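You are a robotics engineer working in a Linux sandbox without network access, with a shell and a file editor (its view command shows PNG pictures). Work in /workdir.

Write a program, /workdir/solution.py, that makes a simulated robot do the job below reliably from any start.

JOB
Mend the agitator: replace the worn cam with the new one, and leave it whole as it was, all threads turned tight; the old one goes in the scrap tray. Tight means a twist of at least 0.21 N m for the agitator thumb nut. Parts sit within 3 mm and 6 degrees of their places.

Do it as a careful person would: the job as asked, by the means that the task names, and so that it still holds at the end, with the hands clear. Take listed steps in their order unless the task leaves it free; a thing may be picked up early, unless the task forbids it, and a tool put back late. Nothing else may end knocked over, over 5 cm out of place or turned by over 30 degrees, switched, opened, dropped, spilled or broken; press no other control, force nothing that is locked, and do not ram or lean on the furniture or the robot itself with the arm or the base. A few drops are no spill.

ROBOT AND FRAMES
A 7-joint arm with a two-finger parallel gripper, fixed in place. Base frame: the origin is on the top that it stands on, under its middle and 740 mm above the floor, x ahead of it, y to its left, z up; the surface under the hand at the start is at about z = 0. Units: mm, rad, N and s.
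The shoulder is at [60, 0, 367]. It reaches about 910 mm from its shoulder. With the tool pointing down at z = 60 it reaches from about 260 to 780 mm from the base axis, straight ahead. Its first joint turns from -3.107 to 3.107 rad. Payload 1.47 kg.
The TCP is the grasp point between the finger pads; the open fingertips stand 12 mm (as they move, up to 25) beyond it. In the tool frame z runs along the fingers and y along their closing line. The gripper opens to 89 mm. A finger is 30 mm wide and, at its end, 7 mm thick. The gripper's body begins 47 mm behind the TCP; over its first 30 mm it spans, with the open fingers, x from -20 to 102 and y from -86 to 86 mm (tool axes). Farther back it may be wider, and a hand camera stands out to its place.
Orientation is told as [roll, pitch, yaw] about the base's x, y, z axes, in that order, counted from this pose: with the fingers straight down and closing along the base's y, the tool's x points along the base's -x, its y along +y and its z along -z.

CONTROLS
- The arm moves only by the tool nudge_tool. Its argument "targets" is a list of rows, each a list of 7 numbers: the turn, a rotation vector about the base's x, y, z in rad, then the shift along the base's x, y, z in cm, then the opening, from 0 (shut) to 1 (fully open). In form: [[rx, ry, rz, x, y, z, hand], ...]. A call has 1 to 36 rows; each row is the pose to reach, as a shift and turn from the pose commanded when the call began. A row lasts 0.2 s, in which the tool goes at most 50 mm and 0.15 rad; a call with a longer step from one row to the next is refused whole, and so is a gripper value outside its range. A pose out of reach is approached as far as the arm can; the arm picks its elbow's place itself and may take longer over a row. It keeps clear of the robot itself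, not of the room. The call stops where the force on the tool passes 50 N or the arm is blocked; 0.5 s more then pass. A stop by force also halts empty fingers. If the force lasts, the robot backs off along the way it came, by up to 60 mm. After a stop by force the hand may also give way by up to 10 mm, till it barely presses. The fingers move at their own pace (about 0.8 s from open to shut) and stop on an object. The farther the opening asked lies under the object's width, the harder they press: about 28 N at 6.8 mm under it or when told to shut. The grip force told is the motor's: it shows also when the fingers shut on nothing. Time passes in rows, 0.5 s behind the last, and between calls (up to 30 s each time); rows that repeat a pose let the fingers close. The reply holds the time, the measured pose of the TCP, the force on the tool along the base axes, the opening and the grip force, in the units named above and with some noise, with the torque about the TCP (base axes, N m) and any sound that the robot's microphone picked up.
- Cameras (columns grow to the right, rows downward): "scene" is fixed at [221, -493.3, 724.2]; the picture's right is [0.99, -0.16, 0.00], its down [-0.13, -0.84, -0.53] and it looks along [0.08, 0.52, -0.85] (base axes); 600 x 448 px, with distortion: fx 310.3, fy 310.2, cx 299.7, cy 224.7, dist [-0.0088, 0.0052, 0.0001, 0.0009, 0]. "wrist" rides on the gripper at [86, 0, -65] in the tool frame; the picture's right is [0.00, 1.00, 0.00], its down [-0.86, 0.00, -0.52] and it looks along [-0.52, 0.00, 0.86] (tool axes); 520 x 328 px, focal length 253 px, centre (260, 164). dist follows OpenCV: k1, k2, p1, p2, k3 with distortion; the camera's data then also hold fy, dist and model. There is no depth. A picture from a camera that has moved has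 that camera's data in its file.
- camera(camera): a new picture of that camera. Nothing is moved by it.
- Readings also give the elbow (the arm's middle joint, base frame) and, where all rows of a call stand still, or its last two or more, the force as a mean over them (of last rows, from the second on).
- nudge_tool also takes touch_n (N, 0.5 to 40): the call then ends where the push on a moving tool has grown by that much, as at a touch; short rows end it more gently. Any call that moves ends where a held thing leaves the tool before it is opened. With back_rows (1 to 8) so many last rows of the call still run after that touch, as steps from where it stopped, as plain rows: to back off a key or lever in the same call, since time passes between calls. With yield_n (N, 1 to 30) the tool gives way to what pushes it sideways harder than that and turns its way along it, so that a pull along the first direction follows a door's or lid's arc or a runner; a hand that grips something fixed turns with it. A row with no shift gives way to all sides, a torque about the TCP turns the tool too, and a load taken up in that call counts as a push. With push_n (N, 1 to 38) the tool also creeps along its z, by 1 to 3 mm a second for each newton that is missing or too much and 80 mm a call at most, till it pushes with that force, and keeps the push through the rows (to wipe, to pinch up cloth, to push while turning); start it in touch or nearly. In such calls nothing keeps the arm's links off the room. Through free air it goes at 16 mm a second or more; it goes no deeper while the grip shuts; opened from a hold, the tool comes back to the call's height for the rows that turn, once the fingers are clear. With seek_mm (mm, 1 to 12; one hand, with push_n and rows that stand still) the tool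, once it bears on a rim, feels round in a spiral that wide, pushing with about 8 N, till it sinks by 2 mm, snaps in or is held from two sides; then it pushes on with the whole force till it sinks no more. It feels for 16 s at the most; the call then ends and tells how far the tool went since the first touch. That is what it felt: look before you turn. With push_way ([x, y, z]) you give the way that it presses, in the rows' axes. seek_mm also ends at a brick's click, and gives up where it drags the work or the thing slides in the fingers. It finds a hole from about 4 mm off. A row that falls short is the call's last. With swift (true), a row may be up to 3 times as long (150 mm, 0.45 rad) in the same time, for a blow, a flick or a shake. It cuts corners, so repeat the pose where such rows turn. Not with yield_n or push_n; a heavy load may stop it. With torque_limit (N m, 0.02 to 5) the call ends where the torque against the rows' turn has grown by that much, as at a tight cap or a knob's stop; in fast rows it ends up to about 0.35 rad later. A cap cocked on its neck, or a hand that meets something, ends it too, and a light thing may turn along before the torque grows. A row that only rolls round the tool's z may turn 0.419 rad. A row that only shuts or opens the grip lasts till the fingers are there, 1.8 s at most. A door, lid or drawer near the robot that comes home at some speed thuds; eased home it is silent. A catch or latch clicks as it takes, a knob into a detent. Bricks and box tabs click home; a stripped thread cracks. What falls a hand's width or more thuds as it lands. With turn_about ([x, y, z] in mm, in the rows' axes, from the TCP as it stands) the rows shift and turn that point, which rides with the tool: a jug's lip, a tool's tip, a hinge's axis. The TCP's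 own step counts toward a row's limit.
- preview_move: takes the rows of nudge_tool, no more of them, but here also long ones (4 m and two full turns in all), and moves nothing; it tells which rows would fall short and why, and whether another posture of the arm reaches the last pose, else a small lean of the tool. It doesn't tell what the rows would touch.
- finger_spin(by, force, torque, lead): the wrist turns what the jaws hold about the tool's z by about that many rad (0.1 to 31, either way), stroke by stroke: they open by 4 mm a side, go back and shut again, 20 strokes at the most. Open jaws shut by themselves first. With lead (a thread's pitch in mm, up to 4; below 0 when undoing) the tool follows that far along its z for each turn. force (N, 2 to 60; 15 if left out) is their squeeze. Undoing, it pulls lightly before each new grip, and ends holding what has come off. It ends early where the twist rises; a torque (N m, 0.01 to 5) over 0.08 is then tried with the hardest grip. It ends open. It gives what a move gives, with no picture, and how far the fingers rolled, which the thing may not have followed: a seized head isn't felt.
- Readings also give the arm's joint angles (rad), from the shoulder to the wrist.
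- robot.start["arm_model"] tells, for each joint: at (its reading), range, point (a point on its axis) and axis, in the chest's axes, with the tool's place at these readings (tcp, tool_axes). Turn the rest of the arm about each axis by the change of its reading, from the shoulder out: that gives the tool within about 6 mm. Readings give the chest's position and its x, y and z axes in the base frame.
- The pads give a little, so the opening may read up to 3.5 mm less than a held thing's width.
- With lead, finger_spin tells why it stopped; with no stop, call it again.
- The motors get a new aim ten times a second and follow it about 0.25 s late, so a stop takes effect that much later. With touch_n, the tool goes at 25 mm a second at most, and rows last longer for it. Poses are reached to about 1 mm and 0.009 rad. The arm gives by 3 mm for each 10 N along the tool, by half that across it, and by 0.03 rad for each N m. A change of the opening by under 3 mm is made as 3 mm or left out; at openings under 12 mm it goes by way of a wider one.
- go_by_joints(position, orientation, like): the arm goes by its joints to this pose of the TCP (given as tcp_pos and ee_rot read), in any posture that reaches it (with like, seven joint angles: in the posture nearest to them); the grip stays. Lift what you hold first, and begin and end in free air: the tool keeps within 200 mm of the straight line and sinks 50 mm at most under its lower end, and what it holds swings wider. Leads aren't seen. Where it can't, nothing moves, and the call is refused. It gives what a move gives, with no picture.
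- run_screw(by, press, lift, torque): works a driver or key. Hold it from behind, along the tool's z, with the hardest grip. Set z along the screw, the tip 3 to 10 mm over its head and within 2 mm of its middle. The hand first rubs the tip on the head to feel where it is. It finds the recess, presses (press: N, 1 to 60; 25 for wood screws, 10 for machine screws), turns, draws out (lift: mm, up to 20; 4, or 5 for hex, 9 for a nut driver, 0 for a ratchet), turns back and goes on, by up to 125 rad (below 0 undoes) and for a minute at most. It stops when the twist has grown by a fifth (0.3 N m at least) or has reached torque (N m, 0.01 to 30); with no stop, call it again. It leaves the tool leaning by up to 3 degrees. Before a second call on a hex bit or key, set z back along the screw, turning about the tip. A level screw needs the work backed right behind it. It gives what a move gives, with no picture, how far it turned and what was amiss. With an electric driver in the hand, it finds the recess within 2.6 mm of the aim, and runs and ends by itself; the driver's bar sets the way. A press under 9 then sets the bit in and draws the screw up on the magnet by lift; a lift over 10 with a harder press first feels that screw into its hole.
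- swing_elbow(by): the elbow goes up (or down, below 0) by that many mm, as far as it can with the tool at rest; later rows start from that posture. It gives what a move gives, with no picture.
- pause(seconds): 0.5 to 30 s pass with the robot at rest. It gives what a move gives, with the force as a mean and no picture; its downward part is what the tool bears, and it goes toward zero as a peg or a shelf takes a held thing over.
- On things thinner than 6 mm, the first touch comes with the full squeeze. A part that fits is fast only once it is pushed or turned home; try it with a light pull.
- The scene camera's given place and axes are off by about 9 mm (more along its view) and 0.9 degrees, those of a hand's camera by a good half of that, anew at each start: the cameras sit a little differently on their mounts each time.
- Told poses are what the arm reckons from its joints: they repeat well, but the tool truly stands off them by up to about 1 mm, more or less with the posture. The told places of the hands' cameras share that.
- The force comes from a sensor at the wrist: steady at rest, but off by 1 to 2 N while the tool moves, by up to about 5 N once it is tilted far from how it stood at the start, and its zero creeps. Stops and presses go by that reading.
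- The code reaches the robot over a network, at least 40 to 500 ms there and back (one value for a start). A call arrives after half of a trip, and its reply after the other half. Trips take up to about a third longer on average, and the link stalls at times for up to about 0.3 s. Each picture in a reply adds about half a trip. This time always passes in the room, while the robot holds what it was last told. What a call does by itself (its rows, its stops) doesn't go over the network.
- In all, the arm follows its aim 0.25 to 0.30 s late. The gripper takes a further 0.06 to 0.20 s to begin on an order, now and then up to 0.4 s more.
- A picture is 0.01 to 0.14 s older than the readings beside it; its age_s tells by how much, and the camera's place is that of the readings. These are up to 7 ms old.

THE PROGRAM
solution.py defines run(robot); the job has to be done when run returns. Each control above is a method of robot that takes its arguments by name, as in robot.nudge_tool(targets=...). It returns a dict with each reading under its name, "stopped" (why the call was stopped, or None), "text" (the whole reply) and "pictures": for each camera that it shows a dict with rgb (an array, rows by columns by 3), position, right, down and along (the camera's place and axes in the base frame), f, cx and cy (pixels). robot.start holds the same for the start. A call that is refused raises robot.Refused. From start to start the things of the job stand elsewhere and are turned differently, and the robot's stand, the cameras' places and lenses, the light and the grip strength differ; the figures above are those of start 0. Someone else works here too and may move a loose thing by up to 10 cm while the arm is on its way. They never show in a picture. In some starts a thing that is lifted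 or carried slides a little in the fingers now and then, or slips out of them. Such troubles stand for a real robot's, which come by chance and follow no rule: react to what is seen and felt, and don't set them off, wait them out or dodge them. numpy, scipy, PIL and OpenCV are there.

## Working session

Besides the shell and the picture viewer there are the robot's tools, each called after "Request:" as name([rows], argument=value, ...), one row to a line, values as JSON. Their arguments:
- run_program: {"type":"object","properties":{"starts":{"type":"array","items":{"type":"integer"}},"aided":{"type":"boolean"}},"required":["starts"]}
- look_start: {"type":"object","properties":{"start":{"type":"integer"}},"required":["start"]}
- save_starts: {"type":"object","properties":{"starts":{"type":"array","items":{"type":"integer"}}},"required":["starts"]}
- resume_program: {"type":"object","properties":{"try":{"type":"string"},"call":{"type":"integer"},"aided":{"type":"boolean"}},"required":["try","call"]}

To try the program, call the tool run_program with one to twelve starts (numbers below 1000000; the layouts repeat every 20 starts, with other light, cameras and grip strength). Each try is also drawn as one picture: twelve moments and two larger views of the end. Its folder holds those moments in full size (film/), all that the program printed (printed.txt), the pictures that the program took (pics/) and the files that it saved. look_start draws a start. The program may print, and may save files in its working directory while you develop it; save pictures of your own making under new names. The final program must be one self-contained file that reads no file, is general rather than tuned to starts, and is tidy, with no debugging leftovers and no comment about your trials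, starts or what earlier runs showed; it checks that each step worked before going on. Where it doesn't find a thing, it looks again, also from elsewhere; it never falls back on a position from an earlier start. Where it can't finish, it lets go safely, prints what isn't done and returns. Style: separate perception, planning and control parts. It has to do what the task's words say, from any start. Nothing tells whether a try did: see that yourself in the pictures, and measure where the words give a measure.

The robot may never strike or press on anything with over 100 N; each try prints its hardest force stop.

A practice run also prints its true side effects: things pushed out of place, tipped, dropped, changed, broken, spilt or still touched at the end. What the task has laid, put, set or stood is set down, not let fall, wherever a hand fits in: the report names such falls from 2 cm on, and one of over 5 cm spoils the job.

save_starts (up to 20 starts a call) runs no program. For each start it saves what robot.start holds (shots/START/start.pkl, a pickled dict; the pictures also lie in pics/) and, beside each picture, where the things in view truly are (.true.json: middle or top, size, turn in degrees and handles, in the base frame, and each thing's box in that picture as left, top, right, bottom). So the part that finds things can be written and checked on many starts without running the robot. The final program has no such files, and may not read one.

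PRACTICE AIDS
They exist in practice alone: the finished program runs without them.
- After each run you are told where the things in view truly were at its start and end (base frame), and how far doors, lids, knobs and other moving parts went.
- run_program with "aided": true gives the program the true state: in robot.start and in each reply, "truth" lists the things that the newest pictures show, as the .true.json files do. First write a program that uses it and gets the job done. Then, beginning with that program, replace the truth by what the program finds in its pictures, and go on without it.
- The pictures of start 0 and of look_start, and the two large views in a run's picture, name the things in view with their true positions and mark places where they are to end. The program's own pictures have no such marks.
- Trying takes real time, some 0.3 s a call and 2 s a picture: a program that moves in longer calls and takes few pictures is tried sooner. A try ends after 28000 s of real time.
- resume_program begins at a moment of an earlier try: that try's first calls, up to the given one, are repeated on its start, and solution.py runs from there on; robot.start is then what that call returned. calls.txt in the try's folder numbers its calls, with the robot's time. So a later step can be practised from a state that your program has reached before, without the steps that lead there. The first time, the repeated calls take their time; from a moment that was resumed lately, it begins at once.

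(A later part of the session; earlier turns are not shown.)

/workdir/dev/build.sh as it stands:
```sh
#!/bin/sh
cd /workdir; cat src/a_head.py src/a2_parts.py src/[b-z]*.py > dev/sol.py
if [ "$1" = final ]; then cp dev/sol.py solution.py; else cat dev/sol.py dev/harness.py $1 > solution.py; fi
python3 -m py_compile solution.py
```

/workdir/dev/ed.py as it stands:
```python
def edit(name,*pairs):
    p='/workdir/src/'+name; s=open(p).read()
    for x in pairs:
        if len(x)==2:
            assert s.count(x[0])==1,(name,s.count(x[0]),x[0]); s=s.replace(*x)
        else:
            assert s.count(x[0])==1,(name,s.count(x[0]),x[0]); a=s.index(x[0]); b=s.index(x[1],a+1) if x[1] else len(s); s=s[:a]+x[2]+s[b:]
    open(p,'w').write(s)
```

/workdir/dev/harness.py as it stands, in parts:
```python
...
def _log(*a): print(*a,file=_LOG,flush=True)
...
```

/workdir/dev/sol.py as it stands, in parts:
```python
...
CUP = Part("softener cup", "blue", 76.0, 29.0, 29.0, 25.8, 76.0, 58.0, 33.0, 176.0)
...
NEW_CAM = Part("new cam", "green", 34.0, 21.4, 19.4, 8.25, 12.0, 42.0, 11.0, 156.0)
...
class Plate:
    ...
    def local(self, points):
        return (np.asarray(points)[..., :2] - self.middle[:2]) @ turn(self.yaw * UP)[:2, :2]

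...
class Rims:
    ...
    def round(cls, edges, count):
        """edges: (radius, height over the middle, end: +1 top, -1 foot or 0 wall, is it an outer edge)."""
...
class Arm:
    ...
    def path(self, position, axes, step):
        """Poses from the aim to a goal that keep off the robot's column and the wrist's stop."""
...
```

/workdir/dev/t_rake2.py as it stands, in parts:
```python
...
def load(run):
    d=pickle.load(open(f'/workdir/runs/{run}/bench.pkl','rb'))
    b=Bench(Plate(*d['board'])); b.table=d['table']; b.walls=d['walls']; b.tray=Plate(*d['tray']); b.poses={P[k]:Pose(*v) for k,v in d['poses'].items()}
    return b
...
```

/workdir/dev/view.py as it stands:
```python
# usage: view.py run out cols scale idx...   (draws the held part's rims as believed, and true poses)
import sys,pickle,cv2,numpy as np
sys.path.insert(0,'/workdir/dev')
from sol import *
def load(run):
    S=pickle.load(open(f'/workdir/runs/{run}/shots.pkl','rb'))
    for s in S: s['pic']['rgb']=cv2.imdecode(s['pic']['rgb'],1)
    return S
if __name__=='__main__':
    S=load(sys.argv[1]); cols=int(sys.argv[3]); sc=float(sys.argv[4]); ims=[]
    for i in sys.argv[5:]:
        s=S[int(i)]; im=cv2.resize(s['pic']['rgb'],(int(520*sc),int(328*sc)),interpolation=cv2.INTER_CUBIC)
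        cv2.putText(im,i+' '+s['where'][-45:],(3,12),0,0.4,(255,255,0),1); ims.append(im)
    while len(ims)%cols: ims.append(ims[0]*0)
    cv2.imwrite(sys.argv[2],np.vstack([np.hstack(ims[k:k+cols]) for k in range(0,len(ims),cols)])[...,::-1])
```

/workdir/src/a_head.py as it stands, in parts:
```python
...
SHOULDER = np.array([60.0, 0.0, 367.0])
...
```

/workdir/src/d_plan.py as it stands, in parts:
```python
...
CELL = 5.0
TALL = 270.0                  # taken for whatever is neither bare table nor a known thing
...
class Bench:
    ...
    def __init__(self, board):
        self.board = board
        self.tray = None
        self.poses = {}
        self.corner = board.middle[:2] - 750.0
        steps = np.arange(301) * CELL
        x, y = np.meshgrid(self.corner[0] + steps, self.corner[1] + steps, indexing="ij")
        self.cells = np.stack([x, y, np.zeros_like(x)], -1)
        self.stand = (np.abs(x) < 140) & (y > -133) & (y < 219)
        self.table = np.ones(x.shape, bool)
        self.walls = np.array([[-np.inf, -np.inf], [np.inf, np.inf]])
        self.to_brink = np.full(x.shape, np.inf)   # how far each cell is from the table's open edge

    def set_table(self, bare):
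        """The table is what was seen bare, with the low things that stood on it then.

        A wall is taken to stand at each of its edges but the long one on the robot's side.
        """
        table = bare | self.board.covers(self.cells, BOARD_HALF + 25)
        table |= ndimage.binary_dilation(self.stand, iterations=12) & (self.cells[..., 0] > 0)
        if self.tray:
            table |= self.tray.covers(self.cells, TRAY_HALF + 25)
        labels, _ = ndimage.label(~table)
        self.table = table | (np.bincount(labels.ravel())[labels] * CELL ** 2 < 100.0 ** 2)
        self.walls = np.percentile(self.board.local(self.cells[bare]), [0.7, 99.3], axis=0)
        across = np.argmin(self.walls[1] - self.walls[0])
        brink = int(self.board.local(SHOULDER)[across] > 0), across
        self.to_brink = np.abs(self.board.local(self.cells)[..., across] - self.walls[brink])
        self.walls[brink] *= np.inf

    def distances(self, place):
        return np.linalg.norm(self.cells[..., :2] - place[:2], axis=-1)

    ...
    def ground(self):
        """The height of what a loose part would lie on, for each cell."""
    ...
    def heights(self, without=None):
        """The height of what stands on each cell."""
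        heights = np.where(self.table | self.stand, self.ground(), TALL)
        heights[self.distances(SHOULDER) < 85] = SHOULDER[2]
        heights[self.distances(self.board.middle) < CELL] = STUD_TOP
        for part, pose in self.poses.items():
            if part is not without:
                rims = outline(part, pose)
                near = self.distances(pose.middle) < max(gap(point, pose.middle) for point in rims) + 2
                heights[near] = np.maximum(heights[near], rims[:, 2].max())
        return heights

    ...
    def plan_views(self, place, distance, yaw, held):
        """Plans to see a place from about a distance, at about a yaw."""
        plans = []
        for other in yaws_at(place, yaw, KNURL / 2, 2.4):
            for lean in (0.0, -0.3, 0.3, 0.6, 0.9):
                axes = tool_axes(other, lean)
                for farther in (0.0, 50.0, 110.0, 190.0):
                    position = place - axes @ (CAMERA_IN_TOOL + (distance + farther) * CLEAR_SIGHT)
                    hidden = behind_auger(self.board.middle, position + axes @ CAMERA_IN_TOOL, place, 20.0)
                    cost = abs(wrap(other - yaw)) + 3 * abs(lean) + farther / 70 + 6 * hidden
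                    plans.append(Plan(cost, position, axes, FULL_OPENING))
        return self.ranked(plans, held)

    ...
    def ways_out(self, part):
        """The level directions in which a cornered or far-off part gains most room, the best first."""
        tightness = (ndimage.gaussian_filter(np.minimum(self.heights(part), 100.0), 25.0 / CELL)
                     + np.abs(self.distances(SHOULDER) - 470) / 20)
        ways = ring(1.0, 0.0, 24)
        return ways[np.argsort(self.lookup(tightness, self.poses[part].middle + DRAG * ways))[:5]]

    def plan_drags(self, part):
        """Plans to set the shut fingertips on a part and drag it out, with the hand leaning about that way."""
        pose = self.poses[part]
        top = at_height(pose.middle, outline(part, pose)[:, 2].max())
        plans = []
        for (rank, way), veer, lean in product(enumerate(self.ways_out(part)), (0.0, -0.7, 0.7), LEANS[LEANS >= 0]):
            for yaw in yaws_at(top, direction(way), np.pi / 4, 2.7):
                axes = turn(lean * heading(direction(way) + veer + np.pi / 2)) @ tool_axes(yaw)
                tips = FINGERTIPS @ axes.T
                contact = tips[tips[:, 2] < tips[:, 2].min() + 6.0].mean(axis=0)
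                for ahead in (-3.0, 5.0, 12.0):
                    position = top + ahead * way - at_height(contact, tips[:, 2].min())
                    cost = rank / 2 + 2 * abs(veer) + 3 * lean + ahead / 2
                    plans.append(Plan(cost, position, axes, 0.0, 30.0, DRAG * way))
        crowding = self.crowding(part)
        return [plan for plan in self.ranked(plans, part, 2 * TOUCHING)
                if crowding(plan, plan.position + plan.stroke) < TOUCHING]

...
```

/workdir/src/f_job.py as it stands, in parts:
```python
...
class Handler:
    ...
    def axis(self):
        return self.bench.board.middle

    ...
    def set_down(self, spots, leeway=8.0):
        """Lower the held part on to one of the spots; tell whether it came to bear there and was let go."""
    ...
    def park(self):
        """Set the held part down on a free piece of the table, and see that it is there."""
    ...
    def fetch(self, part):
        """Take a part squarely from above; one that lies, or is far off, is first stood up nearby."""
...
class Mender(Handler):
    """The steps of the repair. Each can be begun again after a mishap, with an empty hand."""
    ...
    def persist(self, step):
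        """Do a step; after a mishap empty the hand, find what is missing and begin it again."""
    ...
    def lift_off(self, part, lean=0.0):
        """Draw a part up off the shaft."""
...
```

```bash
cd /workdir && grep -A400 "GYM DROP" runs/042_start197/log.txt | grep -E "GYM DROP|TROUBLE|thud|drag_out>(push|lower|relax|rise)|find_anyhow worn cam \(0.[4-9]|o0\)" | sed -E 's/ y[-0-9.]+ F/ F/; s/ Mz[-0-9.]+//; s/ q3.*q7 [-0-9.]+//; s/ +/ /g; s/scrap_worn_cam>//' | cut -c1-170 | head -20; grep -A400 "GYM DROP" runs/042_start197/log.txt | grep -E "PIC|drag_out>push" | cut -c1-14 | head -20 | tr '\n' ';'
```

```text
!!! GYM DROP worn cam [433.4, 93.8, 273.9]
!!! TROUBLE Trouble a part slipped out of the fingers set_down>approach>travel>fly>move>_gsend>take_reply
 = find_anyhow worn cam (0.518, [ 392.17 -242.85 18.73] ax[-0.1 0.07 -0.99]) | TRUE [394.0, -245.0, 17.0] y-14.0 t0 2.2s 
 = find_anyhow worn cam (0.676, [ 393.79 -244.39 17.43] ax[ 0.01 -0.01 1. ]) | TRUE [394.0, -245.0, 17.0] y-14.0 t0 1.8s 
 = approach Plan(c12.9 [ 394.11 -215.9 54.99] yaw3.14 lean0.00 o0) 0.3s 
#278 t549.6 pick_up>drag_out>lower>_gsend p[394.4, -216.2, 53.4] F[-0.2, -0.3, 0.0] w0.0/23.1 STOP in row 23: the force on the tool changed by as much as was asked; t
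#279 t551.1 pick_up>drag_out>push>_gsend p[394.6, -216.2, 53.3] F[-2.1, 1.2, 9.0] w0.0/22.1 
#280 t559.2 pick_up>drag_out>push>_gsend p[394.7, -184.2, 20.5] F[-1.0, -4.4, 6.9] w0.0/22.3 heard: thud, thud
#281 t560.3 pick_up>drag_out>relax>bob>_gsend p[394.9, -181.6, 20.3] F[-0.3, -2.0, 2.4] w0.0/22.5 
#282 t562.0 pick_up>drag_out>rise>move>_gsend p[394.0, -180.0, 83.8] F[-0.7, -0.1, -0.8] w0.0/23.3 
!!! TROUBLE Trouble the worn cam was not found pick_up>locate>search
#198 PIC 20 lo;#203 PIC 21 lo;#208 PIC 22 lo;#213 PIC 23 lo;#219 PIC 24 lo;#224 PIC 25 lo;#230 PIC 26 lo;#238 PIC 27 lo;#243 PIC 28 lo;#250 PIC 29 lo;#256 PIC 30 lo;#261 PIC 31 lo;#266 PIC 32 sc;#271 PIC 33 sc;#279 t551.1 sc;#280 t559.2 sc;#288 PIC 34 sc;#294 PIC 35 sc;#299 PIC 36 sc;#305 PIC 37 sc;
```

```bash
cd /workdir && sed -n '/^#256 /,/^#276 /p' runs/042_start197/log.txt | grep -E "^   =|PIC" | sed -E 's/ +/ /g' | cut -c1-170; cd dev; python3 view.py 042_start197 /tmp/v.png 3 0.9 29 30 31 32 33 34
```

```text
#256 PIC 30 locate>search>inspect>views_of>look_at>look
 = approach Plan(c2.7 [ 360.31 -263.77 327.71] yaw0.50 lean0.00 o89) 0.3s 
#261 PIC 31 locate>search>inspect>views_of>look_at>look
 = fit_pose worn cam [ 393.79 -244.39 17.43] ax[ 0.01 -0.01 1. ] | TRUE [394.0, -245.0, 17.0] y-14.0 t0 err [-0.21 0.61 0.43] 0.0s 
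 = find_anyhow worn cam (0.676, [ 393.79 -244.39 17.43] ax[ 0.01 -0.01 1. ]) | TRUE [394.0, -245.0, 17.0] y-14.0 t0 1.8s 
 = approach Plan(c0.0 [398.5 72.02 314.85] yaw-2.93 lean0.00 o89) 0.3s 
#266 PIC 32 scrap_worn_cam>locate_tray>look_at>look
 = find_tray ([361.49 64.53] 171, True) 0.0s 
 = lean_for_tray 0.000 0.0s 
 = approach Plan(c2.7 [ 420.18 -263.72 315.19] yaw2.51 lean0.00 o89) 0.3s 
#271 PIC 33 scrap_worn_cam>pick_up>locate>look_at>look
 = find_standing worn cam [ 394.11 -244.73 17.43] ax[0. 0. 1.] | TRUE [394.0, -245.0, 17.0] y-14.0 t0 err [0.11 0.27 0.43] 0.1s sc0.92
 = approach Plan(c12.9 [ 394.11 -215.9 54.99] yaw3.14 lean0.00 o0) 0.3s 
```

View /tmp/v.png

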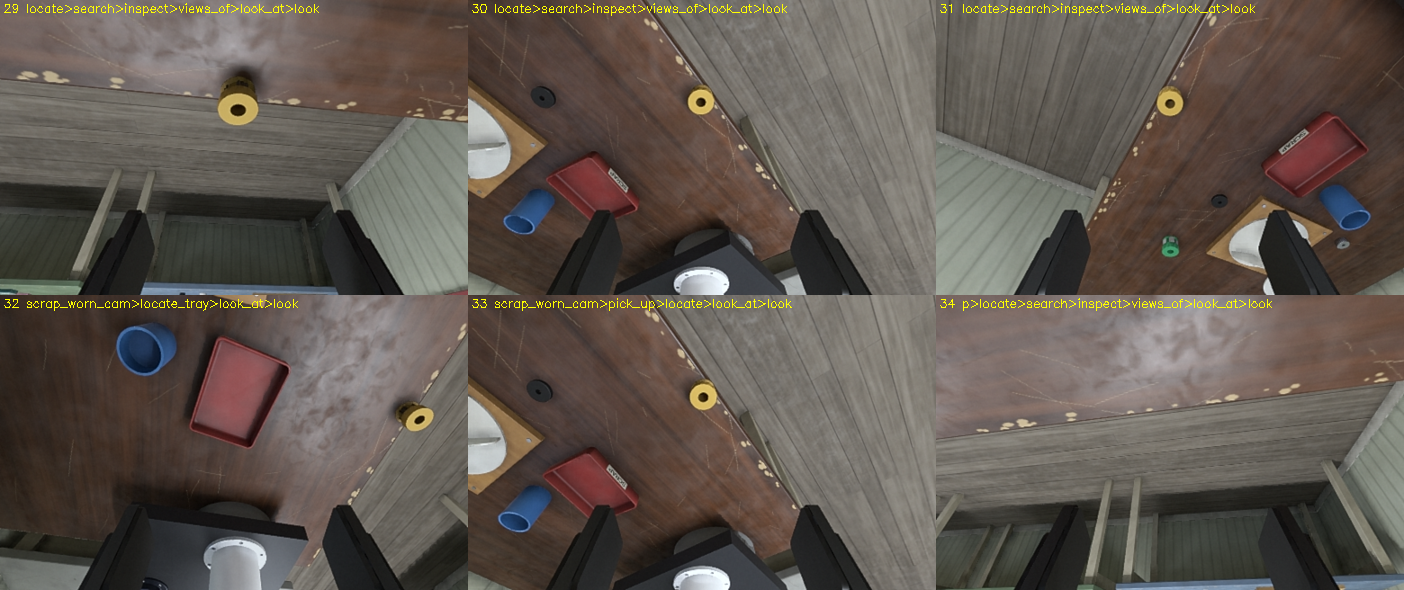

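```bash
cd /workdir && python3 - <<'E'
import sys; sys.path.insert(0,'dev')
from ed import edit
edit('d_plan.py',
("""        plans = []
        for (rank, way), veer, lean""","""        aheads = (-3.0, 5.0) if abs(pose.axis[2]) > 0.5 else (-3.0, 5.0, 12.0)
        plans = []
        for (rank, way), veer, lean"""),
("for ahead in (-3.0, 5.0, 12.0):","for ahead in aheads:"),
("# how far each cell is from the table's open edge","# how far each cell lies inside the table's open edge"),
("""        self.to_brink = np.abs(self.board.local(self.cells)[..., across] - self.walls[brink])
""","""        self.to_brink = (self.walls[brink] - self.board.local(self.cells)[..., across]) * np.sign(self.walls[brink])
"""),
('''        """The height of what stands on each cell."""
        heights = np.where(self.table | self.stand, self.ground(), TALL)
''','''        """The height of what stands on each cell; round the part left out, the air past the open edge is free."""
        known = self.table | self.stand
        if without in self.poses:
            known |= (self.to_brink < 10) & (self.distances(self.poses[without].middle) < 120)
        heights = np.where(known, self.ground(), TALL)
'''),
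("""        tightness = (ndimage.gaussian_filter(np.minimum(self.heights(part), 100.0), 25.0 / CELL)
                     + np.abs(self.distances(SHOULDER) - 470) / 20)
""","""        heights = np.where(self.table, self.heights(part), TALL).clip(max=100.0)
        tightness = ndimage.gaussian_filter(heights, 25.0 / CELL) + np.abs(self.distances(SHOULDER) - 470) / 20
"""))
E
cat > dev/edge.py <<'E'
def _run(robot):
    m=Mender(robot); m.persist(m.survey); b=m.bench; print('walls',b.walls.round().tolist(),end='; ')
    def place(part,spot):
        keep=b.table,b.walls; b.table=b.table|(b.distances(spot)<40)|(b.to_brink<10)
        try: return m.set_down([(0,spot)])
        finally: b.table,b.walls=keep
    reach=b.distances(SHOULDER); loc=b.board.local(b.cells)
    to_wall=np.minimum(loc-b.walls[0],b.walls[1]-loc).min(axis=-1)
    for part in (NEW_CAM,CUP):
        m.persist(lambda:m.lift_off(part) if part in m.fitted else m.fetch(part))
        free=(b.heights(part)==0)&b.table&~ndimage.binary_dilation(b.stand,iterations=20)
        cost=np.where(free&(abs(b.to_brink-22)<3)&(b.cells[...,0]>100),abs(reach-480),np.inf)
        if cost.min()>200: print('no edge',end='; '); m.park(); continue
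        spot=b.cells.reshape(-1,3)[np.argmin(cost)]
        try:
            place(part,spot); _log('!!! PLACED',part.name,spot)
            m.persist(lambda:m.fetch(part)); print(part.name,'edge ok',spot.round(),end='; ')
        except Trouble as e: print(part.name,'FAIL',e); return
        m.park()
E
dev/build.sh dev/edge.py; cd dev; python3 - <<'E'
import pickle,glob,numpy as np
for f in sorted(glob.glob('/workdir/runs/04[02]*/bench.pkl')):
    d=pickle.load(open(f,'rb')); print(f.split('/')[-2][-3:],d['walls'].round().ravel().tolist(),end=' | ')
E
```

```text
160 [-inf, -700.0, 455.0, 710.0] | 162 [-inf, -700.0, 450.0, 700.0] | 163 [-695.0, -450.0, 710.0, inf] | 164 [-inf, -697.0, 453.0, 704.0] | 166 [-707.0, -inf, 704.0, 456.0] | 167 [-710.0, -inf, 695.0, 455.0] | 181 [-inf, -690.0, 450.0, 705.0] | 182 [-inf, -695.0, 455.0, 705.0] | 183 [-695.0, -455.0, 705.0, inf] | 184 [-inf, -697.0, 456.0, 707.0] | 185 [-705.0, -inf, 700.0, 455.0] | 188 [-inf, -689.0, 456.0, 707.0] | 189 [-700.0, -inf, 695.0, 455.0] | 191 [-707.0, -inf, 704.0, 456.0] | 193 [-695.0, -455.0, 705.0, inf] | 194 [-707.0, -inf, 704.0, 456.0] | 197 [-695.0, -inf, 695.0, 455.0] | 198 [-inf, -703.0, 455.0, 707.0] | 
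```

Request:
run_program(starts=[197,185,189,186], aided=true)

```text
start 197: the program ran to its end; ended at 458 s after 248 calls; force stops 0; side effects: none; picture: runs/043_start197/film.png
truly, at the start (base frame, mm): agitator base middle [610.0, 168.0, 86.0], turned 0.0 degrees; agitator auger middle [610.0, 168.0, 131.0], turned 0.0 degrees; new cam middle [739.0, -50.0, 17.0], turned -166.0 degrees; softener cup middle [610.0, 168.0, 214.0], turned 0.0 degrees; scrap top [362.0, 62.0, 4.0], turned -9.0 degrees
truly, at the end (base frame, mm): agitator base middle [610.0, 168.0, 86.0], turned 0.0 degrees; agitator auger middle [609.0, 168.0, 131.0], turned 0.0 degrees; agitator seal middle [610.0, 168.0, 195.0], turned 0.0 degrees; agitator thumb nut middle [610.0, 168.0, 206.0], turned 0.0 degrees; softener cup middle [480.0, -211.0, 38.0], turned -45.0 degrees; worn cam middle [610.0, 168.0, 173.0], turned 0.0 degrees; scrap top [362.0, 62.0, 4.0], turned -9.0 degrees; scrap tray middle [362.0, 62.0, 15.0], turned -9.0 degrees
walls [[-695.0, -inf], [695.0, 455.0]]; new cam edge ok [ 480. -232.    0.]; softener cup FAIL the arm finds no way to reach into the softener cup

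start 185: the program ran to its end; ended at 356 s after 215 calls; force stops 0; side effects: none; picture: runs/043_start185/film.png
truly, at the start (base frame, mm): agitator base middle [460.0, 318.0, 86.0], turned 0.0 degrees; agitator auger middle [460.0, 318.0, 131.0], turned 0.0 degrees; new cam middle [711.0, 167.0, 17.0], turned -67.0 degrees; softener cup middle [460.0, 318.0, 214.0], turned 0.0 degrees; scrap top [222.0, 393.0, 4.0], turned 35.0 degrees
truly, at the end (base frame, mm): agitator base middle [460.0, 318.0, 86.0], turned 0.0 degrees; new cam middle [351.0, 509.0, 17.0], turned 52.0 degrees; softener cup middle [530.0, -79.0, 38.0], turned -46.0 degrees; scrap top [222.0, 393.0, 4.0], turned 35.0 degrees
walls [[-705.0, -inf], [700.0, 455.0]]; new cam edge ok [530. -82.   0.]; softener cup FAIL the arm finds no way to reach into the softener cup

start 189: the program ran to its end; ended at 205 s after 123 calls; force stops 0; side effects: none; picture: runs/043_start189/film.png
truly, at the start (base frame, mm): agitator base middle [510.0, 268.0, 86.0], turned 0.0 degrees; agitator auger middle [510.0, 268.0, 131.0], turned 0.0 degrees; new cam middle [795.0, 69.0, 17.0], turned -61.0 degrees; softener cup middle [510.0, 268.0, 214.0], turned 0.0 degrees; scrap top [266.0, 173.0, 4.0], turned 23.0 degrees; scrap tray middle [266.0, 173.0, 15.0], turned 23.0 degrees
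truly, at the end (base frame, mm): agitator base middle [510.0, 268.0, 86.0], turned 0.0 degrees; agitator auger middle [510.0, 268.0, 131.0], turned 0.0 degrees; new cam middle [521.0, -131.0, 17.0], turned -83.0 degrees; softener cup middle [510.0, 268.0, 214.0], turned 0.0 degrees; scrap top [266.0, 173.0, 4.0], turned 23.0 degrees; scrap tray middle [266.0, 173.0, 15.0], turned 23.0 degrees
walls [[-700.0, -inf], [700.0, 455.0]]; new cam FAIL the arm finds no way to get at the new cam

start 186: the program ran to its end; ended at 304 s after 211 calls; force stops 0; side effects: none; picture: runs/043_start186/film.png
truly, at the start (base frame, mm): agitator base middle [409.0, 41.0, 86.0], turned -45.0 degrees; agitator auger middle [409.0, 41.0, 131.0], turned -45.0 degrees; new cam middle [546.0, -171.0, 17.0], turned -2.0 degrees; softener cup middle [409.0, 41.0, 214.0], turned -45.0 degrees; scrap top [255.0, 326.0, 4.0], turned -58.0 degrees
truly, at the end (base frame, mm): agitator base middle [409.0, 41.0, 86.0], turned -45.0 degrees; agitator auger middle [408.0, 41.0, 131.0], turned -45.0 degrees; new cam middle [525.0, -119.0, 17.0], turned -105.0 degrees; agitator seal middle [409.0, 41.0, 195.0], turned -45.0 degrees; agitator thumb nut middle [409.0, 41.0, 206.0], turned -45.0 degrees; softener cup middle [525.0, 201.0, 38.0], turned -64.0 degrees; worn cam middle [409.0, 41.0, 173.0], turned -45.0 degrees; scrap top [255.0, 326.0, 4.0], turned -58.0 degrees; scrap tray middle [255.0, 326.0, 15.0], turned -58.0 degrees; leaflet middle [836.0, -48.0, 133.0], turned -63.0 degrees
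walls [[-711.0, -inf], [697.0, 456.0]]; new cam edge ok [ 309. -409.    0.]; softener cup edge ok [ 309. -409.    0.];
```

```bash
cd /workdir && ls && wc -l src/*.py && cat dev/build.sh && cat dev/edge.py
```

```text
__pycache__
dev
keep
pics
runs
shots
solution.py
src
src_v1
start0
  116 src/a2_parts.py
  108 src/a_head.py
  120 src/b_picture.py
  314 src/c_find.py
  375 src/d_plan.py
  178 src/e_arm.py
  674 src/f_job.py
 1885 total
#!/bin/sh
cd /workdir; cat src/a_head.py src/a2_parts.py src/[b-z]*.py > dev/sol.py
if [ "$1" = final ]; then cp dev/sol.py solution.py; else cat dev/sol.py dev/harness.py $1 > solution.py; fi
python3 -m py_compile solution.py
def _run(robot):
    m=Mender(robot); m.persist(m.survey); b=m.bench; print('walls',b.walls.round().tolist(),end='; ')
    def place(part,spot):
        keep=b.table,b.walls; b.table=b.table|(b.distances(spot)<40)|(b.to_brink<10)
        try: return m.set_down([(0,spot)])
        finally: b.table,b.walls=keep
    reach=b.distances(SHOULDER); loc=b.board.local(b.cells)
    to_wall=np.minimum(loc-b.walls[0],b.walls[1]-loc).min(axis=-1)
    for part in (NEW_CAM,CUP):
        m.persist(lambda:m.lift_off(part) if part in m.fitted else m.fetch(part))
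        free=(b.heights(part)==0)&b.table&~ndimage.binary_dilation(b.stand,iterations=20)
        cost=np.where(free&(abs(b.to_brink-22)<3)&(b.cells[...,0]>100),abs(reach-480),np.inf)
        if cost.min()>200: print('no edge',end='; '); m.park(); continue
        spot=b.cells.reshape(-1,3)[np.argmin(cost)]
        try:
            place(part,spot); _log('!!! PLACED',part.name,spot)
            m.persist(lambda:m.fetch(part)); print(part.name,'edge ok',spot.round(),end='; ')
        except Trouble as e: print(part.name,'FAIL',e); return
        m.park()
```

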